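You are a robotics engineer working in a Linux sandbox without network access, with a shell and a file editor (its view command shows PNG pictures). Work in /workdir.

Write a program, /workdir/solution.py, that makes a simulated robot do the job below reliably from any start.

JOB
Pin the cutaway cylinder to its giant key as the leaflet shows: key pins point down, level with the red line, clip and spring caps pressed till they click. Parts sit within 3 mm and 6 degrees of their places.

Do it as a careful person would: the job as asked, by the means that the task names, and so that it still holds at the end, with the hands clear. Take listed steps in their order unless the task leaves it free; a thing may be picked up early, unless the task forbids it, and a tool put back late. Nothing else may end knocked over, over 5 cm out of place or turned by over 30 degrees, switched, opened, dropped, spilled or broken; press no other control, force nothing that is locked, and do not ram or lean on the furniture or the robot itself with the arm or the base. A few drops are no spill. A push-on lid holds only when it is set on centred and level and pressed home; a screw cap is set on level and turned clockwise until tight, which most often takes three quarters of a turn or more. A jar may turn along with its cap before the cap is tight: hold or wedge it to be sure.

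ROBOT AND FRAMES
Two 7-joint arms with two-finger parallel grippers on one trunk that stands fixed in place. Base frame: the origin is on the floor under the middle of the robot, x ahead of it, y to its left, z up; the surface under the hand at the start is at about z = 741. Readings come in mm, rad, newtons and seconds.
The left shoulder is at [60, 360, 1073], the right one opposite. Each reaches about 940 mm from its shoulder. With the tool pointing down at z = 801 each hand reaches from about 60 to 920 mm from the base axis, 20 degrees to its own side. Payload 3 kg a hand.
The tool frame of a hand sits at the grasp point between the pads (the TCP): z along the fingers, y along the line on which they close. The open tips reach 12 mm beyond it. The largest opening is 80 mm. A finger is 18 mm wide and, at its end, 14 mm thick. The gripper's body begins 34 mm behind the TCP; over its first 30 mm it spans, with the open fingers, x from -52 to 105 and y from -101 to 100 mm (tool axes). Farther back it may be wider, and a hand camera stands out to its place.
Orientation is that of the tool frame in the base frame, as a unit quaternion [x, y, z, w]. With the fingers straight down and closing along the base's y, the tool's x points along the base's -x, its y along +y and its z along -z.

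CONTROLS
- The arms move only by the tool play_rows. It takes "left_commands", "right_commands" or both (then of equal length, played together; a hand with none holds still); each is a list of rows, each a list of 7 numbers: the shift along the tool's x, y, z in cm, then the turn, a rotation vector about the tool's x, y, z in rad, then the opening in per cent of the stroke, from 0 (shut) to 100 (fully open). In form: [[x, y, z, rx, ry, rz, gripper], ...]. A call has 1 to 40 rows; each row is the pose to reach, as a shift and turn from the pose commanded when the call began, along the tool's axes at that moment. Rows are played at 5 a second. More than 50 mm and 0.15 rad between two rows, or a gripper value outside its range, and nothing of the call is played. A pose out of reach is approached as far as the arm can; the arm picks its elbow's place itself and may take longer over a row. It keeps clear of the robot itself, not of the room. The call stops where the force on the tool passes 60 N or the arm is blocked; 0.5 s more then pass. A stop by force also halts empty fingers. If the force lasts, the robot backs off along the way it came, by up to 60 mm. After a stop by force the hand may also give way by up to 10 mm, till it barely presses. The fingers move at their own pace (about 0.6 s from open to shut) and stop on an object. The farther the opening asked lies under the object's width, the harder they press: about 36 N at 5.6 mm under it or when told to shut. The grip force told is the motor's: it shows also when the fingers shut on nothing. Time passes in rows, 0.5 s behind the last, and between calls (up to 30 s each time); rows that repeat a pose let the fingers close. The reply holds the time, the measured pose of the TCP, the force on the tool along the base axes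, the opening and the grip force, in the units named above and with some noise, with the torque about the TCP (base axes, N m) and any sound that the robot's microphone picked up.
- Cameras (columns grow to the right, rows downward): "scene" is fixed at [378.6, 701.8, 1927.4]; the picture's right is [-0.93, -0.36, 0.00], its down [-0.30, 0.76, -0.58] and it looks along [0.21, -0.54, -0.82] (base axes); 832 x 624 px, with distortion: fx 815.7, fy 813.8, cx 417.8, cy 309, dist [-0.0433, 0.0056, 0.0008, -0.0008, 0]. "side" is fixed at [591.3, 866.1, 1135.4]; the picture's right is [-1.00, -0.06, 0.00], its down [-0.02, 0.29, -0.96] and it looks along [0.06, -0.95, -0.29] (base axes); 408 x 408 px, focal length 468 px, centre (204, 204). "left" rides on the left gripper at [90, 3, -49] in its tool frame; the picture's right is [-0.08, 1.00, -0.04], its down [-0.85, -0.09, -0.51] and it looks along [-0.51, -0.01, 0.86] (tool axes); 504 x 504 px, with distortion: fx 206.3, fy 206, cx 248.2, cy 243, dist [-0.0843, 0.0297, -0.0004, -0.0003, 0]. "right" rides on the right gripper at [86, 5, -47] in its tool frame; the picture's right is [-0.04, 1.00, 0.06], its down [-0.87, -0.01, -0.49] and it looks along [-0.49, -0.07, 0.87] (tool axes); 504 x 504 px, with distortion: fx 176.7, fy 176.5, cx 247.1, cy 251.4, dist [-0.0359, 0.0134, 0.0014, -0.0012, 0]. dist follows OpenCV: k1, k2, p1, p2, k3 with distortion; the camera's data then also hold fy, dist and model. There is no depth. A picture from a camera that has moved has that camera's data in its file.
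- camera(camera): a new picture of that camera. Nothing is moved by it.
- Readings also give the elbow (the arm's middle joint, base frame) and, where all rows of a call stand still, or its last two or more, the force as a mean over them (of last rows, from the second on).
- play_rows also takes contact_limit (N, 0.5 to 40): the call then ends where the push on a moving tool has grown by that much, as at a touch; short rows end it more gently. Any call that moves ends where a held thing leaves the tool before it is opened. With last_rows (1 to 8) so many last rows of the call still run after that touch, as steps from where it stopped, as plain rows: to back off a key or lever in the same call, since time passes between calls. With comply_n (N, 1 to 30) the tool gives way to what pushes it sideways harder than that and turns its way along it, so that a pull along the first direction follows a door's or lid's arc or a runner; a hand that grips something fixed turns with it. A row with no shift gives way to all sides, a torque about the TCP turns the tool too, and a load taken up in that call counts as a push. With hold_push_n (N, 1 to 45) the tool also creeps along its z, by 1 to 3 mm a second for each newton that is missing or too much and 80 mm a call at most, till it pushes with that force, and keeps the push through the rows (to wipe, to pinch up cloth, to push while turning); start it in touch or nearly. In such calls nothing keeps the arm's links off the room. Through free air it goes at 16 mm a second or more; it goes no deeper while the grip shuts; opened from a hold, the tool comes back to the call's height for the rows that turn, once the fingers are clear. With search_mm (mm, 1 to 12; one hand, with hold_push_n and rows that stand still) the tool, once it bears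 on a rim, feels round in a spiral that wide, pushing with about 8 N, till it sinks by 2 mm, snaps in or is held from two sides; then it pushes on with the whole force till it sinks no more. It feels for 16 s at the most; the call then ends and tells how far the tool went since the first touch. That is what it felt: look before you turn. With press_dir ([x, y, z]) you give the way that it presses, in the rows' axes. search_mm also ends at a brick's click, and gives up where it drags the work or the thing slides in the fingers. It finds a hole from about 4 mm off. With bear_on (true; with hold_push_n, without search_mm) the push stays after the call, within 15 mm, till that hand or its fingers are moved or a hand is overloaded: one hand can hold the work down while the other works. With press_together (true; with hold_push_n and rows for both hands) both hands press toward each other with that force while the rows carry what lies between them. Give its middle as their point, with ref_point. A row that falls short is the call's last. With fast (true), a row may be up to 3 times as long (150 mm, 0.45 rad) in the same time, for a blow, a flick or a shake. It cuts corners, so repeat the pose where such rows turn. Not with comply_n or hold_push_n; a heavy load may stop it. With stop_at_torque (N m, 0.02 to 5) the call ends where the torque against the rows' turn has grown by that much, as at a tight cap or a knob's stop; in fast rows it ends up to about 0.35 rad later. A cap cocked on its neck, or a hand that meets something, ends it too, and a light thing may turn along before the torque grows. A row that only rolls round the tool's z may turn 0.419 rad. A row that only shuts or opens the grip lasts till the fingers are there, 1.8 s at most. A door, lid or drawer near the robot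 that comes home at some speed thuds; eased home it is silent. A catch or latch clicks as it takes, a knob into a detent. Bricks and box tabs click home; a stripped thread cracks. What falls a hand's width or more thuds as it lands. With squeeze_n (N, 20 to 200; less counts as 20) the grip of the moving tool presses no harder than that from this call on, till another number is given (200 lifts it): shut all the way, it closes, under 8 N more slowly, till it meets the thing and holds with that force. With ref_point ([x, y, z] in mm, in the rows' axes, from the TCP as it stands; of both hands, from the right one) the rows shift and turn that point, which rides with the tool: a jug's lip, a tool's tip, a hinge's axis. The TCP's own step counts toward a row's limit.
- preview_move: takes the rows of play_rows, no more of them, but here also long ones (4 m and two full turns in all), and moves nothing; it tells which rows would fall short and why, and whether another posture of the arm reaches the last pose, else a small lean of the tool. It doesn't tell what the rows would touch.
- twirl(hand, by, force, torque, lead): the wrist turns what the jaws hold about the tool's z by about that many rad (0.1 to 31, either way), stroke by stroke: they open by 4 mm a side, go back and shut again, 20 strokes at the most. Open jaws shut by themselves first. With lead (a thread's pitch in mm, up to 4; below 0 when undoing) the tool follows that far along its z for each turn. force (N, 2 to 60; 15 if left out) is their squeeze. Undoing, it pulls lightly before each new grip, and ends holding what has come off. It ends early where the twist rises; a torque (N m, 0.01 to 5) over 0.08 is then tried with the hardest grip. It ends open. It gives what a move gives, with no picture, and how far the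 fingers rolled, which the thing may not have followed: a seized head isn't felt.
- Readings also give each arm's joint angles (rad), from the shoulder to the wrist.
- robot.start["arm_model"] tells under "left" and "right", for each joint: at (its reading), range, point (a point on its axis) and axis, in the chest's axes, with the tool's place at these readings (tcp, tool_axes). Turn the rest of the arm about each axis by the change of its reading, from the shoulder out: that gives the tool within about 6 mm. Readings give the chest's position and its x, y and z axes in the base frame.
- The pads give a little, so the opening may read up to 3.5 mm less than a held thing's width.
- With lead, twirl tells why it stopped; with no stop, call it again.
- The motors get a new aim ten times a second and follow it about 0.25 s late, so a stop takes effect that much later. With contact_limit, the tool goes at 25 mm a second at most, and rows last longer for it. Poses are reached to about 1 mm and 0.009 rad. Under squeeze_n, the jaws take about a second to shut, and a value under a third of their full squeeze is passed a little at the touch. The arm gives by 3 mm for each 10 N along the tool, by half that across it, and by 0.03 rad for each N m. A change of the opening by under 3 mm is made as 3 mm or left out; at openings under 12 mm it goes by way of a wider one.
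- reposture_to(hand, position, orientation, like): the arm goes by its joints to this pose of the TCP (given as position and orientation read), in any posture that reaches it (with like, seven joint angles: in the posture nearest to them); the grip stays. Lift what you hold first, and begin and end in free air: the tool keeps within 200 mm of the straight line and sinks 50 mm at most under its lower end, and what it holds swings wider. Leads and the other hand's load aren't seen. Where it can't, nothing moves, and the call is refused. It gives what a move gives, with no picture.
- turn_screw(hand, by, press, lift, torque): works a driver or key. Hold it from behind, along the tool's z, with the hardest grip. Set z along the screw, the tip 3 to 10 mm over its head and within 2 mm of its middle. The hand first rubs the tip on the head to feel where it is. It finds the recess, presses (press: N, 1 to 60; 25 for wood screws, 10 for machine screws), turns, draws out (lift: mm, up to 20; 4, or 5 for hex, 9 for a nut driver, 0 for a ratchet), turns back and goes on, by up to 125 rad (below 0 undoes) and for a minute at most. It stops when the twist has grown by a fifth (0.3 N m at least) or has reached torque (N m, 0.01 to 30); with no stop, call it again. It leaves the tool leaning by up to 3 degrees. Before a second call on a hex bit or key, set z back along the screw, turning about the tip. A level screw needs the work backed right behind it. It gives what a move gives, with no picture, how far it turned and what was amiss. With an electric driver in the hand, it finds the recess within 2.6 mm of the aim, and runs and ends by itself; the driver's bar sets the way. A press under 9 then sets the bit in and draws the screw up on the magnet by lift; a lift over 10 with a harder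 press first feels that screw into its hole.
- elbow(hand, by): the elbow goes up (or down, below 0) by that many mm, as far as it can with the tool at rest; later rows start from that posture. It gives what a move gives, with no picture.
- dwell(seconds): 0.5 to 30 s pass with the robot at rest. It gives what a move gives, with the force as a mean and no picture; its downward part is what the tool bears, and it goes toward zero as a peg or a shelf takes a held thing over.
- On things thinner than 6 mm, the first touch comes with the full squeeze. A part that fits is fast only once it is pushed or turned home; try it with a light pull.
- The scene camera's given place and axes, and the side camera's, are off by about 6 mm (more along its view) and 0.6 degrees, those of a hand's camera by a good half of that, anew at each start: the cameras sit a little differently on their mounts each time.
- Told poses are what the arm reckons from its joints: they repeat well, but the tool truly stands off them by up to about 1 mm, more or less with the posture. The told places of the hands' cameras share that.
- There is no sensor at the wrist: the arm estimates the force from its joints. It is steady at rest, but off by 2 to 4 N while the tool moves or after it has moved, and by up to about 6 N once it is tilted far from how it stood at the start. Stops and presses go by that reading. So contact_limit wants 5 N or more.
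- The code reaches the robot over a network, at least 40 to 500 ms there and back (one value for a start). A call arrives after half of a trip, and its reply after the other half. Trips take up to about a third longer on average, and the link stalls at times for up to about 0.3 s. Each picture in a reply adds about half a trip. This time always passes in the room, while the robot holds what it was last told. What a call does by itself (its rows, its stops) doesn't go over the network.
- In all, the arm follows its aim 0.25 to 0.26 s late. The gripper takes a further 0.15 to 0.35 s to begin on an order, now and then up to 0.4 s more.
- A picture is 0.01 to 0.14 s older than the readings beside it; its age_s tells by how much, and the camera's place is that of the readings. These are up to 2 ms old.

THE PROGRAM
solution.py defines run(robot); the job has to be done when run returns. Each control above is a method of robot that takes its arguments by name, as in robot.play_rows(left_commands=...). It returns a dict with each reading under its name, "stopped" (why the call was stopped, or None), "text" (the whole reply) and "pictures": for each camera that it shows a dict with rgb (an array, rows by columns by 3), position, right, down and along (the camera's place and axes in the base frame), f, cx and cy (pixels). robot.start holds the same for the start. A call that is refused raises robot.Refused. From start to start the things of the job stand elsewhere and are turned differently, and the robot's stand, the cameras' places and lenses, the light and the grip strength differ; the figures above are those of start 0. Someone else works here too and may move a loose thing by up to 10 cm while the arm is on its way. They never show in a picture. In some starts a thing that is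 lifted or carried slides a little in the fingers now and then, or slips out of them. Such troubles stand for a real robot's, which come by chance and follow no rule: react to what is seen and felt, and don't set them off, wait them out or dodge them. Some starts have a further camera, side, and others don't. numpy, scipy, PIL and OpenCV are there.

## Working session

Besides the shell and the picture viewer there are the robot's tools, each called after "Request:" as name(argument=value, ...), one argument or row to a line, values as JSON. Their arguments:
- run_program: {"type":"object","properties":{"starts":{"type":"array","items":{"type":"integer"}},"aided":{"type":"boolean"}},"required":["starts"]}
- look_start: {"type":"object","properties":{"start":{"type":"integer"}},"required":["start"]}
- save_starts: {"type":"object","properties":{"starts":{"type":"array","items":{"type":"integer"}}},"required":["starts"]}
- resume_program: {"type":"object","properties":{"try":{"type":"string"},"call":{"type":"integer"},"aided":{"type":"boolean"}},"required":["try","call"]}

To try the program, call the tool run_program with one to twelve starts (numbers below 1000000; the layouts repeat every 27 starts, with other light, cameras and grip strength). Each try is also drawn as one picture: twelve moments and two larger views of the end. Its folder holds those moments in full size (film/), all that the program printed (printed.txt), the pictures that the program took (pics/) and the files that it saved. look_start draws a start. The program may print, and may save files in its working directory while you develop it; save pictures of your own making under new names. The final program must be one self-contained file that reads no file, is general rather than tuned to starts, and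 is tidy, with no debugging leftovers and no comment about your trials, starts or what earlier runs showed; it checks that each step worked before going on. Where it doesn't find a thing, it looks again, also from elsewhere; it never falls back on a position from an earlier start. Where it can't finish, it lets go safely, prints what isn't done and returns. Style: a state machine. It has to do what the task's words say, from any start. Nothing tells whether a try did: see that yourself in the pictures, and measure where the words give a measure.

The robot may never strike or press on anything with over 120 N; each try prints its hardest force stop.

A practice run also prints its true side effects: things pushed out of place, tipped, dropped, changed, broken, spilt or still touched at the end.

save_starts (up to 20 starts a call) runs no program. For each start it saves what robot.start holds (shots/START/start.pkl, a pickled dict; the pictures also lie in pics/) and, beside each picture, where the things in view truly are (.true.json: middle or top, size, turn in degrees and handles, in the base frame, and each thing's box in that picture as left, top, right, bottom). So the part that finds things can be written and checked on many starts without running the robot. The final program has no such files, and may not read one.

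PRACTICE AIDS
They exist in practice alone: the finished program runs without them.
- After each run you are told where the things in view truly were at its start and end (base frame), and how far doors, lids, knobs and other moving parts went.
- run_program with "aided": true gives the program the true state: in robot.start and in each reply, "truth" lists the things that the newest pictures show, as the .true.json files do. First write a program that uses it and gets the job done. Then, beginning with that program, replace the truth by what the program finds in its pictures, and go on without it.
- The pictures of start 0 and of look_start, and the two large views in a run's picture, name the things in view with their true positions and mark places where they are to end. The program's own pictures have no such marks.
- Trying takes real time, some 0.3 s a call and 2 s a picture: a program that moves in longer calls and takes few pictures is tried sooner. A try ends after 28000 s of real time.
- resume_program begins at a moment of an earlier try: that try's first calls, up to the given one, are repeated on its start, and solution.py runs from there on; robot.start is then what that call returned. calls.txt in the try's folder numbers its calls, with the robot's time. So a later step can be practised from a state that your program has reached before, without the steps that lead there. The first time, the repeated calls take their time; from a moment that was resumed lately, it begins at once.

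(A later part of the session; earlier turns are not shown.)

```bash
cd /workdir && cat src/00_head.py src/10_shapes.py src/20_vision.py
```

```text
"""Pins the cutaway cylinder to its giant key: clip, key, key pins, driver pins, spring caps.

Things are located by fitting their edges in the pictures of the two hand cameras.
Lengths are in mm. The cylinder's frame lies on the table under its middle bore, with x away
from the robot, y from the keyway to the clip, and z up.
"""
import itertools
import re
from collections import Counter, namedtuple
from contextlib import suppress
from functools import cache

import cv2
import numpy as np
from scipy.optimize import linear_sum_assignment
from scipy.spatial.transform import Rotation

X, Y, Z = np.eye(3)


def turn(axis, degrees):
    return Rotation.from_rotvec(np.radians(degrees) * np.asarray(axis, float)).as_matrix()


def rotvec(matrix):
    return Rotation.from_matrix(matrix).as_rotvec()


def from_rotvec(vector):
    return Rotation.from_rotvec(vector).as_matrix()


def unit(v):
    return v / np.maximum(np.linalg.norm(v, axis=-1, keepdims=True), 1e-9)


def bearing(v):
    return np.degrees(np.arctan2(v[1], v[0]))


def grid(xs, ys, zs):
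    return np.stack(np.meshgrid(xs, ys, zs, indexing="ij"), -1).reshape(-1, 3).astype(float)


def span(half, step):
    n = int(round(half / step))
    return np.arange(-n, n + 1) * float(step)


# ---------------------------------------------------------------- shapes
# The kit's measures for a bore pitch of 25; the true size is fitted as one common scale.

BORES = (50.0, 25.0, 0.0, -25.0, -50.0)
BORE_R, CUT_X, BACK_X = 6.85, -5.25, 11.1
TOP, SHEAR, AXIS, END = 131.4, 86.0, 57.7, 77.8
KEYWAY_Z, GROOVE_Y = 50.1, 81.3
KEY_TIP, KEY_CUT_0, BOW_Y, BOW_R, BLADE = 144.0, 78.3, -28.7, 26.9, 14.55
CLIP_R, CLIP_TOP, CLIP_TAB = 26.1, 38.6, 11.1
PIN_R, PIN_POINT, CAP_R, CAP_HEAD, SPRING_R = 6.35, 6.0, 9.05, 11.5, 5.6
LENGTH = {"red": 26.3, "blue": 30.1, "yellow": 33.9, "green": 37.8, "purple": 41.6,
          "driver": 22.8, "cap": 33.7}
KEY_PINS = ("red", "blue", "yellow", "green", "purple")
RACK_PITCH, RACK_FLOOR = 43.75, 4.2
FINGER_TIP, FINGER_HALF = 11.5, 9.0
TINT = {"red": (0.56, 0.23, 0.21), "blue": (0.25, 0.30, 0.45), "yellow": (0.49, 0.39, 0.12),
        "green": (0.27, 0.45, 0.28), "purple": (0.35, 0.255, 0.395), "driver": (0.455, 0.37, 0.175),
        "cap": (0.35, 0.335, 0.315), "clip": (0.57, 0.28, 0.15)}


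class Shape:
    """Edge points with their directions, round shafts, solids, and core points that show the colour."""

    def __init__(self, spacing=3.0):
        self.spacing = spacing
        self.points, self.ways = np.zeros((0, 3)), np.zeros((0, 3))
        self.shafts, self.solids, self.core = [], [], None

    def add(self, points, ways):
        self.points = np.vstack([self.points, points])
        self.ways = np.vstack([self.ways, ways])

    def line(self, *corners):
        for a, b in itertools.pairwise(np.array(corners, float)):
            n = int(np.linalg.norm(b - a) / self.spacing)
            if n:
                self.add(a + np.outer((np.arange(n) + 1) / (n + 1), b - a), np.tile(unit(b - a), (n, 1)))

    def arc(self, centre, u, v, radius, first=0, last=360):
        n = max(2, int(np.radians(last - first) * radius / self.spacing))
        a = np.radians(first + (last - first) * (np.arange(n) + 0.5) / n)[:, None]
        self.add(centre + radius * (np.cos(a) * u + np.sin(a) * v), np.cos(a) * v - np.sin(a) * u)

    def box(self, a, b, round_about=None):
        """A solid box, or the cylinder in it about the axis with the given number."""
        a, b = np.array(a, float), np.array(b, float)
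        self.solids.append(((a + b) / 2, abs(b - a) / 2, round_about))

    def shaft(self, top, length, radius, end_radius=None):
        self.shafts.append((top, length, radius, end_radius or radius))
        inner = (end_radius or radius) - 1
        self.box(top + (-inner, -inner, -length), top + (inner, inner, -0.3), 2)

    def pin(self, kind, top):
        length = LENGTH[kind]
        if kind == "cap":
            self.arc(top - 0.3 * Z, X, Y, CAP_R - 0.3)
            self.shaft(top, CAP_HEAD, CAP_R)
            self.shaft(top - CAP_HEAD * Z, length - CAP_HEAD, SPRING_R)
        elif kind == "driver":
            self.arc(top - 0.3 * Z, X, Y, PIN_R - 0.7)
            self.arc(top - (length - 0.3) * Z, X, Y, PIN_R - 0.7)
            self.shaft(top, length - 0.3, PIN_R)
        else:
            self.arc(top - 0.3 * Z, X, Y, PIN_R - 0.3)
            self.shaft(top, length - PIN_POINT, PIN_R)
            self.shaft(top - (length - PIN_POINT) * Z, PIN_POINT, PIN_R, 1.5)

    def edges(self, eye):
        points, ways = [self.points], [self.ways]
        for top, length, radius, end_radius in self.shafts:
            shares, (x, y, _) = np.arange(1.5, length - 0.9, self.spacing) / length, eye - top
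            off = np.arccos(min(1.0, radius / np.hypot(x, y)))
            for a in np.arctan2(y, x) + np.array([off, -off]):
                out = np.array([np.cos(a), np.sin(a), 0])
                side = (end_radius - radius) * out - length * Z
                points.append(top + radius * out + np.outer(shares, side))
                ways.append(np.tile(unit(side), (len(shares), 1)))
        return np.vstack(points), np.vstack(ways)

    def skin(self, step):
        """Points all over the solids, at most step apart."""
        patches = []
        for centre, half, axis in self.solids:
            ticks = [np.linspace(-1, 1, int(2 * h / step) + 2) for h in half]
            cube = np.vstack([grid(*ticks[:i], [-1, 1], *ticks[i + 1:]) for i in range(3)])
            if axis is not None:
                across = np.arange(3) != axis
                cube[:, across] = unit(cube[:, across]) * abs(cube[:, across]).max(1, keepdims=True)
            patches.append(centre + cube * half)
        return np.vstack(patches)

    def hides(self, eye, points, margin):
        hidden = np.zeros(len(points), bool)
        ray = points - eye + 1e-9
        for centre, half, axis in self.solids:
            half, start = half + margin, eye - centre
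            t = np.stack([(-half - start) / ray, (half - start) / ray])
            enter, leave = t.min(0).max(1), t.max(0).min(1)
            if axis is not None:
                across = [i for i in range(3) if i != axis]
                s, r = start[across], ray[:, across]
                a, b = (r * r).sum(1), r @ s
                root = np.sqrt(np.maximum(b * b - a * (s @ s - half[across[0]] ** 2), 0))
                enter, leave = np.maximum(enter, (-b - root) / a), np.minimum(leave, (-b + root) / a)
            hidden |= (enter < leave) & (enter < 1) & (enter > 0)
        return hidden


def housing_shape():
    s = Shape()
    slot, ring, wall = 4.45, 39.3, 69.2
    s.line((CUT_X, END, TOP), (BACK_X, END, TOP), (BACK_X, -END, TOP), (CUT_X, -END, TOP))
    for y in BORES:
        s.arc((0, y, TOP), X, Y, BORE_R, -125, 125)
        for side in (-slot, slot):
            s.line((CUT_X, y + side, 65), (CUT_X, y + side, TOP - 3))
    for y in BORES[1:]:
        for z in (TOP, 64.5):
            s.line((CUT_X, y + slot, z), (CUT_X, y + 25 - slot, z))
    s.line((CUT_X, -60, 28.2), (CUT_X, 60, 28.2))
    for side in (-1, 1):
        for x in (CUT_X, BACK_X):
            s.line((x, side * END, 98), (x, side * END, TOP))
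        s.arc((0, side * END, AXIS), X, Z, ring, 100, 238)
        s.arc((0, side * END, AXIS), X, Z, ring, -58, 72)
        s.arc((0, side * wall, AXIS), X, Z, ring, 100, 238)
        s.box((-ring, side * wall, AXIS - ring), (ring, side * END, AXIS + ring), 1)
        s.line((side * 3.1, -END, KEYWAY_Z - 15.4), (side * 3.1, -END, KEYWAY_Z + 15.4))
        s.line((-3.1, -END, KEYWAY_Z + side * 15.4), (3.1, -END, KEYWAY_Z + side * 15.4))
    s.arc((0, -END, AXIS), X, Z, 28.5)
    for y in (84.8, 89.8):
        s.arc((0, y, AXIS), X, Z, 19.1)
    s.box((-19.1, 84.8, AXIS - 19.1), (19.1, 89.8, AXIS + 19.1), 1)
    s.box((CUT_X, -END, 17), (BACK_X, END, TOP))
    for x, z in ((28, 27), (37, 13)):
        s.box((0, -END, AXIS - z), (x, END, AXIS + z))
    s.box((-50, -94, 0), (50, 94, 17))
    return s


def cut_height(kind):
    return SHEAR - LENGTH[kind] - KEYWAY_Z + 0.3


def key_shape(order=None, outline=True):
    """Origin in the middle of the shoulder, y to the tip; order names the pin of each cut."""
    s = Shape()
    half, shoulder = 2.5, 19.2
    for x in (-half, half) if outline else ():
        s.line((x, KEY_TIP - 9, 6.0), (x, KEY_TIP, -5.7), (x, KEY_TIP, -12.2))
        s.line((x, KEY_TIP - 3, -BLADE), (x, 0, -BLADE))
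        s.line((x, 0, BLADE), (x, 6, BLADE))
        for side in (-1, 1):
            s.line((x, 0, side * BLADE), (x, 0, side * shoulder), (x, -9.5, side * shoulder))
        s.arc((x, BOW_Y, 0), Y, Z, BOW_R, 47, 313)
        s.arc((x, -42.1, 0), Y, Z, 6.0)
    s.box((-half, BOW_Y - BOW_R, -BOW_R), (half, BOW_Y + BOW_R, BOW_R), 0)
    s.box((-half, -10, -shoulder), (half, 0, shoulder))
    s.box((-half, 0, -BLADE), (half, KEY_TIP, -5.5))
    if order:
        y = np.arange(7.5, KEY_CUT_0 + BORES[0] + 3, 2.0)

        def profile(at):
            cuts = [cut_height(k) + np.maximum(abs(at - KEY_CUT_0 - b) - 3.5, 0) for k, b in zip(order, BORES)]
            return np.minimum(np.min(cuts, 0), BLADE)

        before, z, after = profile(y - 0.7), profile(y), profile(y + 0.7)
        straight = abs(before + after - 2 * z) < 0.05
        for x in (-half, half):
            s.add(np.c_[0 * y + x, y, z][straight], unit(np.c_[0 * y, 0 * y + 1.4, after - before])[straight])
    return s


def cradle_shape():
    """The key's cradle, in the key's frame."""
    s = Shape()
    s.box((-15, 3, -36), (15, 123, -30))
    for y in (9, 117):
        s.box((-17, y - 6, -36), (17, y + 6, -2.5))
    return s


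def clip_shape():
    """Origin in the middle of the ring, which stands across y with its tab up."""
    s = Shape(2.0)
    half = 2.6
    for y in (-half, half):
        s.line((-CLIP_TAB, y, 24), (-CLIP_TAB, y, CLIP_TOP), (CLIP_TAB, y, CLIP_TOP), (CLIP_TAB, y, 24))
        s.arc((0, y, 0), X, Z, CLIP_R, -46, 62)
        s.arc((0, y, 0), X, Z, CLIP_R, 118, 226)
        s.arc((0, y, 0), X, Z, 13.3, 0, 180)
        for side in (-1, 1):
            s.line((side * 13.3, y, 0), (side * 13.3, y, -11), (side * 15.7, y, -19))
    s.box((-CLIP_R, -half, -CLIP_R), (CLIP_R, half, CLIP_R), 1)
    s.box((-CLIP_TAB, -half, 0), (CLIP_TAB, half, CLIP_TOP))
    s.core = np.vstack([[turn(Y, a) @ Z * 20 for a in span(120, 15)], grid([-5, 5], [0], [27, 33])])
    return s


def holder_shape():
    """The clip's holder, in the clip's frame."""
    s = Shape()
    s.box((-29, -16, -31), (29, 16, -26))
    for side in (-1, 1):
        s.box((-14, side * 4, -31), (14, side * 11, 16))
    return s


def pin_shape(kind):
    """A pin or spring cap, with its origin in the middle of its top."""
    s = Shape(1.5)
    s.pin(kind, np.zeros(3))
    spread, depth = (5, CAP_HEAD) if kind == "cap" else (2.5, LENGTH[kind])
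    s.core = grid([-spread, spread], [-spread, spread], -np.linspace(2, depth - 2, 5))
    return s


def rack_shape(height):
    """Origin in the middle of the rack's top."""
    s = Shape(5.0)
    x, y = 13.6, 101.4
    s.line((-x, -y, 0), (-x, y, 0), (x, y, 0), (x, -y, 0), (-x, -y, 0))
    s.box((-x, -y, -height), (x, y, 0))
    return s


def hand_shape(opening):
    """The gripper in its tool frame; the edges are those of the pads."""
    s = Shape(1.5)
    for side in (-1, 1):
        pad, back, outer = (side * (opening / 2 + d) for d in (1.5, 9.0, 14.3))
        s.line((8.8, pad, 9.4), (8.8, back, 9.4), (8.8, back, -6), (-8.8, back, -6), (-8.8, pad, -6))
        s.box((-9, side * opening / 2, -6), (9, outer, 9.5))
        s.box((-10, back, -15), (10, outer + side * 7, -6))
        s.box((-10.5, back + side * 3, -36), (10.5, outer + side * 12.5, -15))
    s.box((-20, -101, -60), (20, 101, -36))
    s.box((-32, -101, -110), (32, 101, -60))
    return s


@cache
def hand_bulk(opening):
    """Points on the fingers and, with some room to spare, on the gripper's body, camera and wrist."""
    fingers, rest = Shape(), Shape()
    for side in (-1, 1):
        inner, outer = side * opening / 2, side * (opening / 2 + 14.3)
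        fingers.box((-FINGER_HALF, inner, -5), (FINGER_HALF, outer, FINGER_TIP))
        fingers.box((-10, inner, -14), (10, outer + side * 7, -5))
        fingers.box((-11, inner, -34), (11, outer + side * 12.5, -14))
    for corners in (((-22, -103, -60), (22, 103, -31)), ((-32, -104, -110), (32, 104, -58)),
                    ((-56, -28, -92), (-20, 28, -41)), ((30, -14, -98), (80, 14, -62)),
                    ((70, -20, -88), (113, 25, -40)), ((-52, -52, -260), (52, 52, -98))):
        rest.box(*corners)
    return np.vstack([fingers.skin(3), rest.skin(7)])


class Body:
    """A shape with a pose: in the base frame, or in the tool frame of the hand that holds it."""

    def __init__(self, shape, p, R=None, scale=1.0, hand=None):
        self.shape, self.scale, self.hand = shape, scale, hand
        self.p, self.R = np.array(p, float), np.eye(3) if R is None else R.copy()
        self.support = 0.0

    def at(self, x=0.0, y=0.0, z=0.0):
        return self.p + self.R @ np.array([x, y, z]) * self.scale

    def moved(self, p=None, R=None):
        """A copy, with another place or other axes if given."""
        return Body(self.shape, self.p if p is None else p, self.R if R is None else R, self.scale, self.hand)

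    def placed(self, points):
        return self.p + self.scale * points @ self.R.T

    def local(self, points):
        """The points along this body's axes, in true mm."""
        return (points - self.p) @ self.R

    def pose(self, view):
        if self.hand is None:
            return self.p, self.R
        p, R, _ = view.tools[self.hand]
        return p + R @ self.p, R @ self.R

    @property
    def yaw(self):
        return np.degrees(np.arctan2(-self.R[0, 1], self.R[1, 1]))


class Relief:
    """How high things stand on the table, mm by mm, each grown sideways by 2 mm.

    The leaflet counts as a slope that begins at x = leaflet.
    """

    CORNER, SIZE = (-450, -650), (800, 1300)

    def __init__(self, housing, bodies, leaflet):
        self.frame, self.bodies = housing, [housing, *bodies]
        heights = np.zeros(self.SIZE, np.float32)
        for body in self.bodies:
            np.maximum.at(heights, *self.cells(body.placed(body.shape.skin(2))))
        self.heights = cv2.dilate(heights, cv2.getStructuringElement(cv2.MORPH_ELLIPSE, (5, 5)))
        x, y = (np.arange(n) + first for n, first in zip(self.SIZE, self.CORNER))
        self.heights = np.maximum(self.heights, np.outer(4 * (x - leaflet), abs(y) < 350))

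    def cells(self, points):
        local = self.frame.local(points)
        index = np.clip(local[:, :2] - self.CORNER + 0.5, 0, np.subtract(self.SIZE, 1)).astype(int)
        return tuple(index.T), local[:, 2]

    def room(self, points):
        """How far each point is above what stands beneath it."""
        cells, z = self.cells(points)
        return z - self.heights[cells]


# ---------------------------------------------------------------- vision

def sample(image, uv):
    flat = np.asarray(uv, np.float32).reshape(len(uv), -1, 2)
    return cv2.remap(image, flat, None, cv2.INTER_CUBIC).reshape(uv.shape[:-1] + image.shape[2:])


class View:
    """An undistorted picture with its camera. mount corrects the camera's told place and axes."""

    BORDER = 40

    def __init__(self, picture, mount, tools):
        self.picture, self.mount, self.tools = picture, mount, tools
        self.told_eye = np.array(picture["position"], float)
        u, _, vt = np.linalg.svd(np.array([picture[k] for k in ("right", "down", "along")], float).T)
        self.told_axes = u @ vt
        self.play, self.slack = np.zeros(6), 0.15
        lens = np.array([[picture["f"], 0, picture["cx"]],
                         [0, picture.get("fy", picture["f"]), picture["cy"]], [0, 0, 1.0]])
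        self.K = lens + self.BORDER * np.outer(X + Y, Z)
        rgb = np.asarray(picture["rgb"], np.float32)
        rows, columns = rgb.shape[:2]
        mx, my = cv2.initUndistortRectifyMap(
            lens, np.array(picture.get("dist", np.zeros(5)), float), None, self.K,
            (columns + 2 * self.BORDER, rows + 2 * self.BORDER), cv2.CV_32FC1)
        self.rgb = cv2.remap(rgb * (100 / max(rgb.mean(), 1)), mx, my, cv2.INTER_CUBIC,
                             borderMode=cv2.BORDER_REPLICATE)
        self.valid = (mx > 4) & (my > 4) & (mx < columns - 5) & (my < rows - 5)
        self.valid[[0, -1]] = self.valid[:, [0, -1]] = False
        self.smooth = cv2.GaussianBlur(self.rgb, (0, 0), 0.7)
        self.hands = [Body(hand_shape(opening), p, R) for p, R, opening in tools.values()]
        self.fields = {}

    @property
    def eye(self):
        return self.told_eye + self.told_axes @ (self.mount + self.play)[:3]

    @property
    def axes(self):
        return self.told_axes @ from_rotvec((self.mount + self.play)[3:])

    def project(self, points):
        q = (points - self.eye) @ self.axes @ self.K.T
        return q[..., :2] / np.maximum(q[..., 2:], 1.0)

    def ray(self, uv):
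        return unit(np.c_[uv, np.ones(len(uv))] @ np.linalg.inv(self.K).T @ self.axes.T)

    def pixel(self, u, v):
        rows, columns = self.valid.shape
        return np.clip(v + 0.5, 0, rows - 1).astype(np.int32), np.clip(u + 0.5, 0, columns - 1).astype(np.int32)

    def sees(self, points, bodies=(), own=None):
        seen = self.valid[self.pixel(*self.project(points).T)]
        for body in [*bodies, *self.hands]:
            p, R = body.pose(self)
            seen &= ~body.shape.hides((self.eye - p) @ R / body.scale, (points - p) @ R / body.scale,
                                      -0.15 if body is own else 1.2)
        return seen

    def edges(self, body):
        p, R = body.pose(self)
        points, ways = body.shape.edges((self.eye - p) @ R / body.scale)
        return p + body.scale * points @ R.T, ways @ R.T

    def colours(self, points):
        return sample(self.smooth, self.project(points))

    def likeness(self, kind):
        """For each pixel, how much more it is coloured like this kind of part than like the table (0 to 1)."""
        def tint(rgb):
            return rgb / np.maximum(rgb.sum(-1, keepdims=True), 1)

        table = np.median(self.smooth[:len(self.smooth) // 2].reshape(-1, 3), 0)
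        if kind == "cap":
            return np.clip(2 - 2.5 * self.smooth.max(2) / table.max(), 0, 1)
        plain, off = (np.linalg.norm(tint(self.smooth) - t, axis=2) ** 2 for t in (tint(table), TINT[kind]))
        return (plain / (plain + off + 1e-4) * np.exp(-off / 0.2 ** 2)).astype(np.float32)

    def read(self, image, points):
        uv = self.project(points)
        return image[self.pixel(uv[..., 0], uv[..., 1])]

    def change(self, earlier):
        """For each pixel, how clearly it differs from an earlier picture from the same pose (0 to 1)."""
        warp = self.K @ self.told_axes.T @ earlier.told_axes @ np.linalg.inv(self.K)
        before = cv2.warpPerspective(earlier.smooth, warp, self.valid.shape[::-1], borderMode=cv2.BORDER_REPLICATE)
        now, before = (np.log(np.maximum(image, 0) + 15) for image in (self.smooth, before))
        before += np.median((now - before).reshape(-1, 3), 0)
        beyond = now - np.clip(now, cv2.erode(before, None), cv2.dilate(before, None))
        return np.minimum(np.linalg.norm(beyond, axis=2) / 0.3, 1)

    def field(self, blur):
        """Edge directions as complex numbers of the doubled angle, of length 1 on a clear edge."""
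        if blur not in self.fields:
            image = cv2.GaussianBlur(self.rgb, (0, 0), blur)
            g = (cv2.Sobel(image, -1, 1, 0) + 1j * cv2.Sobel(image, -1, 0, 1)) / 8
            self.fields[blur] = (g * g).sum(2) / ((abs(g) ** 2).sum(2) + (5 / blur) ** 2) * self.valid
        return self.fields[blur]

    def match(self, points, ways, shifts, blur):
        """For each shift of the edge points, the sum of their agreement with the picture."""
        to_picture = (self.axes @ self.K.T).astype(np.float32)
        base, d = (points - self.eye).astype(np.float32) @ to_picture, ways.astype(np.float32) @ to_picture
        scores = []
        for i in range(0, len(shifts), 2000):
            q = base + (shifts[i:i + 2000].astype(np.float32) @ to_picture)[:, None]
            depth = np.maximum(q[..., 2], 1)
            u, v = q[..., 0] / depth, q[..., 1] / depth
            a, b = d[:, 0] - u * d[:, 2], d[:, 1] - v * d[:, 2]
            f = self.field(blur)[self.pixel(u, v)]
            scores.append(((f.real * (b * b - a * a) - 2 * f.imag * a * b) / (a * a + b * b + 1e-6)).sum(1))
        return np.concatenate(scores)

    def nearest_edges(self, uv, normal, reach):
        """How far along each normal the likeliest edge lies, and how clear it is (0 to 1)."""
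        steps = span(reach + 1.5, 0.5)
        along = np.c_[-normal[:, 1], normal[:, 0]]
        where = (uv[:, None, None] + steps[:, None, None] * normal[:, None, None]
                 + span(1.2, 1.2)[:, None] * along[:, None, None])
        profile = sample(self.smooth, where).mean(2)
        change = profile[:, 2:] - profile[:, :-2]
        slope = np.linalg.norm(change - 0.4 * change.mean(2, keepdims=True), axis=2)
        a, b, c = slope[:, :-2], slope[:, 1:-1], slope[:, 2:]
        clear = b * b / (b * b + 16) * ((b >= a) & (b > c))
        k = (clear * b ** 0.3 * np.exp(-(steps[2:-2] / reach) ** 2)).argmax(1)
        i = np.arange(len(uv)), k
        return steps[2:-2][k] + 0.25 * (c[i] - a[i]) / np.maximum(2 * b[i] - a[i] - c[i], 1e-3), clear[i]


def matches(views, body, shifts, others=(), blur=1.2, most=200):
    """How well the body's edges agree with the views (at most 1), for each shift in its own axes."""
    total, count = np.zeros(len(shifts)), 0
    for view in views:
        p, R = body.pose(view)
        points, ways = view.edges(body)
        if abs(shifts).max() > 40:
            seen = ~body.shape.hides((view.eye - p) @ R / body.scale, (points - p) @ R / body.scale, -0.15)
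        else:
            seen = view.sees(points, [body, *others], body)
        keep = np.flatnonzero(seen)[::seen.sum() // most + 1]
        total += view.match(points[keep], ways[keep], shifts @ R.T, blur)
        count += len(keep)
    return total / max(count, 10)


def search(views, body, shifts, turns=(np.eye(3),), others=(), blur=1.2, most=200):
    """Moves the body to the best of the shifts and turns (in its own axes); gives the match."""
    p0, R0 = body.p, body.R
    best = (-1.0, p0, R0)
    for T in turns:
        body.R = R0 @ T
        scores = matches(views, body, shifts @ T, others, blur, most)
        if scores.max() > best[0]:
            best = (scores.max(), p0 + R0 @ shifts[scores.argmax()], body.R)
    score, body.p, body.R = best
    return score


def off_colour(views, points, kind):
    """How far the colour at the points is from that of this kind of part."""
    colour = np.maximum(np.median(np.vstack([view.colours(points) for view in views]), 0), 1)
    return np.linalg.norm(colour / colour.sum() - TINT[kind])


def fit(views, loose, others=(), reaches=(4, 3, 2, 1.5, 1.5), calibrate=False, only=None):
    """Fits bodies to the edges in the views and notes in each the share of its edges found.

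    loose maps each body to how far it may be off: three shifts and three turns (degrees) in its
    own axes, then its scale if that is open too. only may name the bodies to use in a view.
    With calibrate, the cameras' mounts are fitted as well.
    """
    sigma, slots = [], {}

    def allow(thing, values):
        if id(thing) not in slots:
            slots[id(thing)] = slice(len(sigma), len(sigma) + len(values))
            sigma.extend([*values[:3], *np.radians(values[3:6]), *values[6:]])

    for body, values in loose.items():
        allow(body, (*values, 0)[:7])
    for view in views:
        allow(view, [view.slack] * 3 + [view.slack / 5] * 3)
        allow(view.mount, [4.0 * calibrate] * 3 + [0.5 * calibrate] * 3)
        view.play[:] = 0
    sigma = np.array(sigma)
    moved = np.zeros(len(sigma))
    for reach in reaches:
        rows, gaps, weights = [], [], []
        found = {body: [] for body in loose}
        for view in views:
            for body in (only or {}).get(view, loose):
                points, ways = view.edges(body)
                seen = view.sees(points, [*(only or {}).get(view, loose), *others], body)
                if seen.sum() < 3:
                    continue
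                points, ways = points[seen], ways[seen]
                uv = view.project(points)
                along = unit(view.project(points + 0.1 * ways) - uv)
                normal = np.c_[along[:, 1], -along[:, 0]]
                gap, clear = view.nearest_edges(uv, normal, reach)
                g = np.stack([((view.project(points + 0.01 * e) - uv) * normal).sum(1) * 100 for e in (X, Y, Z)], 1)
                p, R = body.pose(view)
                J = np.zeros((len(points), len(sigma)))
                J[:, slots[id(body)]] = np.c_[g @ R, np.cross(points - p, g) @ R, ((points - p) * g).sum(1)]
                camera = -np.c_[g @ view.axes, np.cross(points - view.eye, g) @ view.axes]
                J[:, slots[id(view)]] = J[:, slots[id(view.mount)]] = camera
                rows.append(J * sigma)
                gaps.append(gap)
                weights.append(clear)
                found[body].extend((abs(gap) < 0.9) & (clear > 0.35))
        for body, hits in found.items():
            body.support = sum(hits) / max(len(hits), 12)
        if not rows:
            return
        J, gap, clear = np.vstack(rows), np.concatenate(gaps), np.concatenate(weights)
        step = np.zeros(len(sigma))
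        for width in (reach, reach / 2, reach / 3, reach / 3):
            w = 2 * clear / (1 + ((gap - J @ step) / width) ** 2) ** 1.5
            step = np.linalg.solve((J.T * w) @ J + np.eye(len(sigma)), J.T @ (w * gap) - moved)
        moved += step
        step = step * sigma
        for body in loose:
            d = step[slots[id(body)]]
            body.p, body.R, body.scale = body.p + body.R @ d[:3], body.R @ from_rotvec(d[3:6]), body.scale * (1 + d[6])
        for view in views:
            view.play += step[slots[id(view)]]
        for mount in {id(view.mount): view.mount for view in views}.values():
            mount += step[slots[id(mount)]]


def recognise(views, body, kind, place, relief):
    """Moves a part's body to its likeliest pose near the place, however it lies; tells how well that fits."""
    maps = [cv2.GaussianBlur(view.likeness(kind), (0, 0), 2) for view in views]
    middle, others = body.shape.core.mean(0) * body.scale, relief.bodies
    core, skin = body.shape.core * body.scale - middle, body.shape.skin(3)
    flat = kind == "clip"

    def coloured(points):
        seen = np.array([view.sees(points, others) for view in views])
        likeness = [view.read(image, points) for view, image in zip(views, maps)]
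        return ((seen * likeness).sum(0) + 0.1) / (seen.sum(0) + 0.5)

    def unlikely(guess, rise=0.0):
        """A part doesn't sink into the table, and is askew only where it leans on something."""
        low = relief.frame.local(guess.placed(skin))[:, 2].min() + rise
        askew = 0.2 < abs(guess.R[2, 2]) < 0.99 and not flat
        return 0.05 * np.maximum(-1.5 - low, 0) + askew * np.where(low < 6, 0.12, 0.02)

    colours = coloured(place + grid(*[span(60, 2)] * 3)).reshape(61, 61, 61)
    shifts, guesses = grid(*[span(24 if flat else 16, 2)] * 3), []
    for tilt in range(0, 91 if flat or kind == "driver" else 181, 15):
        bearings = np.linspace(0, 360, max(1, round(24 * np.sin(np.radians(tilt)))), endpoint=False)
        for bearing, roll in itertools.product(bearings[::1 + flat], range(0, 360, 20 if flat else 360)):
            R = turn(Z, bearing) @ turn(Y, tilt) @ turn(Z, roll) @ turn(X, 90 * flat)
            guess = Body(body.shape, place - R @ middle, R, body.scale)
            cells = np.rint((shifts[:, None] + core @ R.T) / 2).astype(int) + 30
            scores = colours[tuple(cells.T)].mean(0) / 3 - unlikely(guess, shifts[:, 2])
            keep = np.argsort(-scores)[:100 if flat else 600]
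            scores = scores[keep] + matches(views, guess, shifts[keep] @ R, blur=1.6, most=60) / 1.5
            guess.p += shifts[keep[scores.argmax()]]
            guesses.append((scores.max(), guess))
    fitted = []
    for _, guess in sorted(guesses, key=lambda g: -g[0])[:14]:
        fit(views, {guess: (3, 3, 3, 6, 6, 6 * flat)}, others, (5, 4, 3, 2, 1.5))
        edges = matches(views, guess, np.zeros((1, 3)), others)[0]
        fitted.append((edges / 1.5 + coloured(guess.placed(body.shape.core)).mean() / 3 - unlikely(guess), guess))
    score, best = max(fitted, key=lambda g: g[0])
    body.p, body.R = best.p, best.R
    return score
```

```bash
cd /workdir && cat src/30_arm.py src/40_bench.py src/60_job.py
```

```text
# ---------------------------------------------------------------- arms

HAND_LENGTH, WRIST_OFFSET, EASY_REACH = 207.0, 88.0, 706.0
ARM_BALL = 65 * unit(grid(*[span(4, 1)] * 2, [-4, -2, 0]))
FAR_CORNER = np.array([-FINGER_HALF, 0, FINGER_TIP])
ROWS_A_CALL = 24


class Blocked(Exception):
    """The hand has met something where the way was thought free, and has backed off."""


class Slipped(Exception):
    """The held part has left the fingers."""


def attitude(yaw, lean):
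    """Tool axes with the fingers down, leant forward by lean, then turned about the vertical."""
    return turn(Z, yaw) @ turn(Y, -lean) @ np.diag([-1.0, 1.0, -1.0])


def low_corner(R):
    """From the TCP to the lowest edge of the fingertips."""
    return R @ [FINGER_HALF if R[2, 0] <= 0 else -FINGER_HALF, 0, FINGER_TIP]


class Arm:
    def __init__(self, robot, side, readings):
        self.robot, self.side, self.readings = robot, side, readings
        self.sign = 1 if side == "left" else -1
        self.shoulder = np.add(robot.start["chest position"], robot.start["arm_model"][side]["point"][0])
        self.aim, self.aim_R = self.p, self.R
        self.attitude = self.R
        self.opening = min(self.width, 80.0)
        self.holding = self.clicked = False
        self.mount = np.zeros(6)

    def reading(self, name):
        return np.array(self.readings[f"{self.side}_{name}"], float)

    @property
    def p(self):
        return self.reading("position")

    @property
    def R(self):
        return Rotation.from_quat(self.reading("orientation")).as_matrix()

    @property
    def force(self):
        return self.reading("ft_force")

    @property
    def width(self):
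        return float(self.reading("grip_width"))

    def heading(self, R):
        """The hand's turn about the vertical, counted within the range of the last joint."""
        return self.sign * ((self.sign * (bearing(R[:, 1]) - 90) + 240) % 360 - 240)

    def wrist(self, p, R):
        flange = (p - self.shoulder) @ R - HAND_LENGTH * Z
        return self.shoulder + R @ (flange - WRIST_OFFSET * unit(flange * [1, 1, 0]))

    def stretch(self, p, R):
        return np.linalg.norm(self.wrist(p, R) - self.shoulder)

    def can_reach(self, p, R):
        twist = self.sign * (self.heading(R) - bearing(p - self.shoulder))
        return self.stretch(p, R) < EASY_REACH and -195 < twist < 105

    def bulk(self, p, R, opening):
        """Points on the hand and the forearm at this pose."""
        wrist = self.wrist(p, R)
        forearm = [wrist + share * (self.shoulder - wrist) + ARM_BALL for share in (0, 0.1, 0.2)]
        return np.vstack([p + hand_bulk(round(opening)) @ R.T, *forearm])

    def within_reach(self, p, R):
        """The place drawn level towards the shoulder, as far as needed to reach it."""
        inward = unit((self.shoulder - p) * [1, 1, 0])
        return next((q for q in p + np.outer(np.arange(0, 400, 4), inward) if self.stretch(q, R) < EASY_REACH), p)

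    def path(self, way, step):
        """Poses through the way's places or (place, axes) pairs, at most step mm apart."""
        poses, p0, R0, R = [], self.aim, self.aim_R, self.attitude
        for goal in way:
            p, R = goal if isinstance(goal, tuple) else (goal, R)
            twist = self.heading(R) - self.heading(R0)
            swing = rotvec(R0.T @ turn(Z, -twist) @ R)
            n = int(max(np.linalg.norm(p - p0) / step, np.linalg.norm([*swing, np.radians(twist)]) / 0.115)) + 1
            poses += [(p0 + (p - p0) * t, turn(Z, twist * t) @ R0 @ from_rotvec(swing * t))
                      for t in np.arange(1, n + 1) / n]
            p0, R0 = p, R
        return poses

    def rows(self, poses):
        return {f"{self.side}_commands": [
            np.r_[(p - self.aim) @ self.aim_R / 10, rotvec(self.aim_R.T @ R), self.opening / 0.8].tolist()
            for p, R in poses]}

    def can_follow(self, *way):
        poses = self.path(way, 45)
        return "short" not in note_text(self.robot.preview_move(**self.rows(poses[::-(len(poses) // 40 + 1)][::-1])))["text"]

    def play(self, poses, touching=False, **options):
        """Plays poses as rows and keeps track of the commanded pose, which the rows count from."""
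        start = self.aim, self.aim_R
        for first in range(0, len(poses), ROWS_A_CALL):
            part = poses[first:first + ROWS_A_CALL]
            reply = self.robot.play_rows(**self.rows(part), **options)
            self.readings.update(reply)
            self.clicked |= bool(re.search(r"heard:.*(snap|click)", reply["text"]))
            if not reply["stopped"]:
                self.aim, self.aim_R = part[-1]
                continue
            if "on the row's line" in reply["text"]:
                line = [(a + (b - a) * t, R) for (a, _), (b, R) in itertools.pairwise([(self.aim, None), *part])
                        for t in np.linspace(0, 1, 40)]
                self.aim, self.aim_R = min(line, key=lambda pose: np.linalg.norm(pose[0] - self.p))
            else:
                self.aim, self.aim_R = self.p, self.R
            break
        if self.holding and self.width < 2:
            self.holding = False
            raise Slipped
        if touching or options:
            return
        lag, twist = self.p - self.aim, rotvec(self.aim_R.T @ self.R)
        astray = np.linalg.norm(lag) > 3 or np.linalg.norm(twist) > 0.03
        if "passed its limit" in reply["text"] or (astray and np.linalg.norm(self.force) > 15):
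            self.play([(self.p + 10 * unit(start[0] - self.p), self.aim_R)] * 2, touching=True)
            raise Blocked
        trust = 1.0 if astray else 0.4
        self.aim, self.aim_R = self.aim + trust * lag, self.aim_R @ from_rotvec(trust * twist)

    def move(self, *way, step=35.0, rest=1, **options):
        """Moves along the way; tells whether the hand got to its end."""
        poses = self.path(way, step)
        goal, self.attitude = poses[-1]
        self.play(poses + poses[-1:] * rest, **options)
        return np.linalg.norm(self.p - goal) < 2.5

    def settle(self, p, tolerance=0.35, axes=(X, Y)):
        """Aims anew until the measured place is the wanted one along the axes."""
        for _ in range(3):
            if not tolerance < abs(np.array(axes) @ (p - self.p)).max() < 2.5:
                break
            self.move(p)

    def set_opening(self, opening):
        self.opening, self.holding = min(opening, 80), False
        self.play([(self.aim, self.aim_R)] * 4, touching=True)

    def grip(self, least, most):
        """Shuts the fingers; tells whether they hold something of a thickness in that range."""
        self.set_opening(0)
        self.holding = max(least - 4.5, 2) < self.width < most + 1.5
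        return self.holding


# ---------------------------------------------------------------- the bench

class Bench:
    """The two arms, the cylinder as each of them sees it, and what stands around it."""

    def __init__(self, robot):
        self.robot = robot
        readings = dict(robot.start)
        self.left, self.right = Arm(robot, "left", readings), Arm(robot, "right", readings)
        self.arms = {"left": self.left, "right": self.right}
        self.housing, self.first_overview = {}, {}
        self.fixtures, self.parts = [], []

    def other(self, arm):
        return self.right if arm is self.left else self.left

    def look(self, arm):
        picture = self.robot.camera(camera=arm.side)["pictures"][arm.side]
        return View(picture, arm.mount, {a.side: (a.p, a.R, a.width) for a in self.arms.values()})

    def look_from(self, arm, place, yaw, lean):
        """Takes a picture with the open hand at a pose given in the cylinder's frame."""
        H = self.housing[arm]
        R = attitude(H.yaw + yaw, lean)
        arm.opening = 80
        arm.move((arm.within_reach(H.p + H.R @ place, R), R))
        return self.look(arm)

    def way(self, arm, p, R, load=None):
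        """Up, across just above the cylinder, and down to the pose."""
        points = hand_bulk(80) if load is None else np.vstack([hand_bulk(80), load.placed(load.shape.skin(4))])
        hang = -min((points @ axes[2]).min() for axes in (arm.aim_R, R))
        height = max(self.housing[arm].at(z=TOP + CAP_HEAD + 10)[2] + hang, p[2])
        if np.linalg.norm((p - arm.aim)[:2]) < 6 and np.linalg.norm(rotvec(R.T @ arm.aim_R)) < 0.06:
            height = max(arm.aim[2], p[2])
        return np.r_[arm.aim[:2], max(height, arm.aim[2])], (np.r_[p[:2], height], R), p

    def travel(self, arm, p, R, load=None):
        up, across, down = self.way(arm, p, R, load)
        arm.move(up, across, step=28)
        if not arm.move(down, step=5, contact_limit=14):
            arm.move(across, step=10)
            raise Blocked

    def rise(self, arm):
        arm.move(np.r_[arm.aim[:2], max(arm.aim[2], 960)])

    def park(self, arm):
        place = np.array([560.0, arm.sign * 360, 990])
        if np.linalg.norm(arm.p - place) > 10:
            self.rise(arm)
            arm.move((place, attitude(0, 15)), step=45)

    def find_housing(self, arm):
        for place, yaw in (((640, 20, 990), 0), ((600, 120, 1020), -20), ((600, -80, 1020), 20)):
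            arm.move((np.multiply(place, (1, arm.sign, 1)), attitude(arm.sign * yaw, 10)))
            self.housing[arm] = H = Body(housing_shape(), [750, 0, 741])
            shifts, turns = grid(span(120, 3), span(180, 3), span(12, 12)), [turn(Z, a) for a in span(16, 4)]
            if note("housing", search([self.look(arm)], H, shifts, turns, most=100)) > 0.4 and self.calibrate(arm):
                return True
        return False

    def calibrate(self, arm):
        """Fits the cylinder and the camera's mount together, to five views and the finger pads."""
        k, H = arm.sign, self.housing[arm]
        views = [self.look_from(arm, (x, k * y, z), -k * yaw, lean) for x, y, z, yaw, lean in (
            (-25, 20, 185, -20, 12), (-65, 0, 135, 0, 35), (-20, -25, 180, 15, 12),
            (-5, 70, 180, 50, 8), (-10, 135, 135, 75, 25))]
        mean = View({**views[-1].picture, "rgb": np.mean([v.picture["rgb"] for v in views], 0)}, arm.mount, {})
        pads = Body(hand_shape(arm.width), arm.p, arm.R)
        arm.mount[:] = 0
        search([mean], pads, grid(span(10, 1), span(10, 1), span(10, 1)))
        arm.mount[:3], pads.p = (arm.p - pads.p) @ mean.axes, arm.p
        search(views, H, grid(span(16, 2), span(10, 2), span(16, 2)), [turn(Z, a) for a in span(4.5, 1.5)],
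               blur=2.0, most=120)
        fit([*views, mean], {H: (10, 10, 10, 0, 0, 3, 0.04), pads: (0,) * 6}, reaches=(6, 4, 3, 2, 1.5, 1.5),
            calibrate=True, only={mean: [pads], **{v: [H] for v in views}})
        note("calib", (H.p, H.yaw, H.scale, H.support, pads.support, arm.mount[:3]))
        return H.support > 0.55 and pads.support > 0.5 and abs(H.scale - 1) < 0.1

    def find_rack(self, arm, x, y, height):
        """Looks for a rack round that place; gives it, the views, and how like each kind its five parts are."""
        H = self.housing[arm]
        for back, up, side, wide in ((18, 100, 35, 10), (-10, 125, 55, 40), (-20, 150, 25, 110)):
            views = [self.look_from(arm, (x + back, y + k * side, up), -k * 12, 12 if x < 50 else 18)
                     for k in (arm.sign, -arm.sign)]
            rack = Body(rack_shape(height), H.p + H.R @ [x, y, height * H.scale], H.R, H.scale)
            search(views, rack, grid(span(wide, 1), span(wide, 1), [0]), [turn(Z, a) for a in span(wide / 10, 1)])
            shifts, bodies = grid(span(4, 0.5), span(6, 0.5), [0]), {}
            for slot, kind in itertools.product(range(5), LENGTH):
                top = rack.at(0, (slot - 2) * RACK_PITCH, RACK_FLOOR - height + LENGTH[kind])
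                bodies[slot, kind] = Body(pin_shape(kind), top, rack.R, rack.scale)
            scores = np.array([matches(views, b, shifts, [rack]) for b in bodies.values()])
            shift = shifts[scores.reshape(5, len(LENGTH), -1).max(1).sum(0).argmax()]
            face = grid(span(3, 1.5), span(3, 1.5), [0, -2]) + rack.R @ shift
            likeness = (scores[:, abs(shifts - shift).max(1) < 1.6].max(1)
                        - [2 * off_colour(views, b.p + face, kind) for (_, kind), b in bodies.items()]).reshape(5, -1)
            if np.median(note("rack", likeness.max(1))) > 0.33:
                rack.p = rack.p + rack.R @ shift
                return rack, views, likeness
        return None

    def overview(self, arm):
        self.park(self.other(arm))
        self.rise(arm)
        return [self.look_from(arm, (x, arm.sign * y, 230), arm.sign * yaw, 0)
                for x, y, yaw in ((70, 210, -90), (-60, 40, 0), (-60, 270, 0))]

    def changes(self, arm, part):
        """Places where something coloured like the part has turned up, each with how clearly it has."""
        relief = part.relief(arm, leaflet=400)
        points = relief.frame.placed(grid(np.arange(-225, 260, 3), span(560, 3), [0]))
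        points += np.outer(7 - relief.room(points), Z)
        explained = [part.first, *(b for q in self.parts if q.done for b in (q.first, q.body))]
        explained = np.vstack([body.placed(body.shape.skin(2)) for body in explained])
        total, count = np.zeros((2, len(points)))
        for view, earlier in zip(self.overview(arm), self.first_overview[arm]):
            open_to_doubt = np.ones(view.valid.shape, np.float32)
            open_to_doubt[view.pixel(*view.project(explained).T)] = 0
            signs = (0.1 + view.change(earlier)) * (0.15 + view.likeness(part.kind))
            signs = cv2.GaussianBlur(signs * cv2.erode(open_to_doubt, None, iterations=2), (0, 0), 3)
            seen = view.sees(points, relief.bodies)
            total += seen * np.sqrt(view.read(signs, points))
            count += seen
        scores = total / (count + 0.7)
        for _ in range(4):
            best = scores.argmax()
            if scores[best] > 0.3:
                yield points[best], scores[best]
            scores[np.linalg.norm(points - points[best], axis=1) < 25] = 0


# ---------------------------------------------------------------- the job

# The racks' places in the kit, where each is looked for first: hand, x, y and height.
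RACKS = (("left", -60, 248, 18), ("left", 25, 248, 14.6), ("right", 85, -271.5, 21.8))

# For each state, the next one: when it has worked, when it has not, and when the part has slipped out.
STATES = {
    "survey": ("choose", "survey", None),
    "choose": ("locate", "stop", None),
    "locate": ("pick", "seek", None),
    "pick": ("align", "seek", "seek"),
    "align": ("insert", "lay_down", "review"),
    "insert": ("press", "align", "review"),
    "press": ("check", "seek", None),
    "check": ("choose", "seek", None),
    "review": ("press", "seek", None),
    "seek": ("plan", "stop", None),
    "plan": ("pick", "gather", None),
    "gather": ("lay_down", "seek", "seek"),
    "lay_down": ("seek", "lay_down", "seek"),
}
MOST_VISITS = 8


class Job:
    def __init__(self, robot):
        self.bench, self.refused = Bench(robot), robot.Refused
        self.part = self.key = None
        self.visits = Counter()

    def survey(self):
        """Finds the cylinder and the racks, and tells the fifteen pins and caps apart."""
        bench, racks = self.bench, []
        for arm in (bench.right, bench.left):
            bench.park(bench.other(arm))
            if not bench.find_housing(arm):
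                return False
            for side, *place in RACKS:
                if side == arm.side:
                    found = bench.find_rack(arm, *place)
                    if found is None:
                        return False
                    racks.append((arm, place[2], *found))
            bench.first_overview[arm] = bench.overview(arm)
        wanted = [*KEY_PINS, *["driver", "cap"] * 5]
        likeness = np.vstack([rack[-1] for rack in racks])[:, [list(LENGTH).index(kind) for kind in wanted]]
        kinds = np.array(wanted)[linear_sum_assignment(-likeness)[1]].reshape(-1, 5).tolist()
        pins = []
        for (arm, height, rack, views, _), row in zip(racks, kinds):
            filled = Body(Shape(1.5), rack.p, rack.R, rack.scale)
            tops = [np.array([0, (i - 2) * RACK_PITCH, RACK_FLOOR - height + LENGTH[k]]) for i, k in enumerate(row)]
            for kind, top in zip(row, tops):
                filled.shape.pin(kind, top)
            fit(views, {filled: (2, 2, 0.3, 0, 0, 0.5)}, [rack])
            rack.p, rack.R = filled.p, filled.R
            note("rack", (row, filled.support, bench.housing[arm].local(rack.p), rack.yaw - bench.housing[arm].yaw))
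            bench.fixtures.append(rack)
            for kind, top in zip(row, tops):
                body = Body(pin_shape(kind), rack.at(*top), rack.R, rack.scale)
                pins.append((Cap if kind == "cap" else Pin)(bench, kind, arm, body, rack))
        self.key = Key(bench)
        bench.parts = [Clip(bench), self.key, *sorted(pins, key=lambda pin: {"driver": 1, "cap": 2}.get(pin.kind, 0))]
        return True

    def choose(self):
        """Takes the next part in the leaflet's order; False once all are in."""
        if self.part:
            self.part.done = True
        self.visits.clear()
        self.part = part = next((part for part in self.bench.parts if not part.done), None)
        if isinstance(part, Pin):
            if part.kind in KEY_PINS:
                part.bore = BORES[self.key.cuts.index(part.kind)]
            else:
                taken = [other.bore for other in self.bench.parts if other.kind == part.kind]
                part.bore = max((y for y in BORES if y not in taken), key=lambda y: y * part.arm.sign)
        return part is not None

    def step(self, state):
        """Carries out a state and gives the next one."""
        worked, failed, slipped = STATES[state]
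        if state == "seek" and self.part.arm.holding:
            return "lay_down"
        action = getattr(self if state in ("survey", "choose") else self.part, state)
        try:
            return worked if note_state(self, state, action) else failed
        except (Blocked, self.refused):
            return failed
        except Slipped:
            return slipped

    def run(self):
        state = "survey"
        while state != "stop" and self.visits[state] < MOST_VISITS:
            self.visits[state] += 1
            state = self.step(state)
        self.finish()

    def finish(self):
        """Lets go of what is still held, takes the hands clear, and reports."""
        if self.part and self.part.arm.holding:
            self.step("lay_down")
        for arm in sorted(self.bench.arms.values(), key=lambda arm: arm.p[0]):
            with suppress(Blocked, Slipped, self.refused):
                self.bench.park(arm)
        missing = [part.name for part in self.bench.parts if not part.done]
        if not self.bench.parts:
            print("Nothing is done: the cylinder and its racks were not found.")
        elif missing:
            print("Not done: " + ", ".join(missing) + ".")
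        else:
            print("All done.")
```

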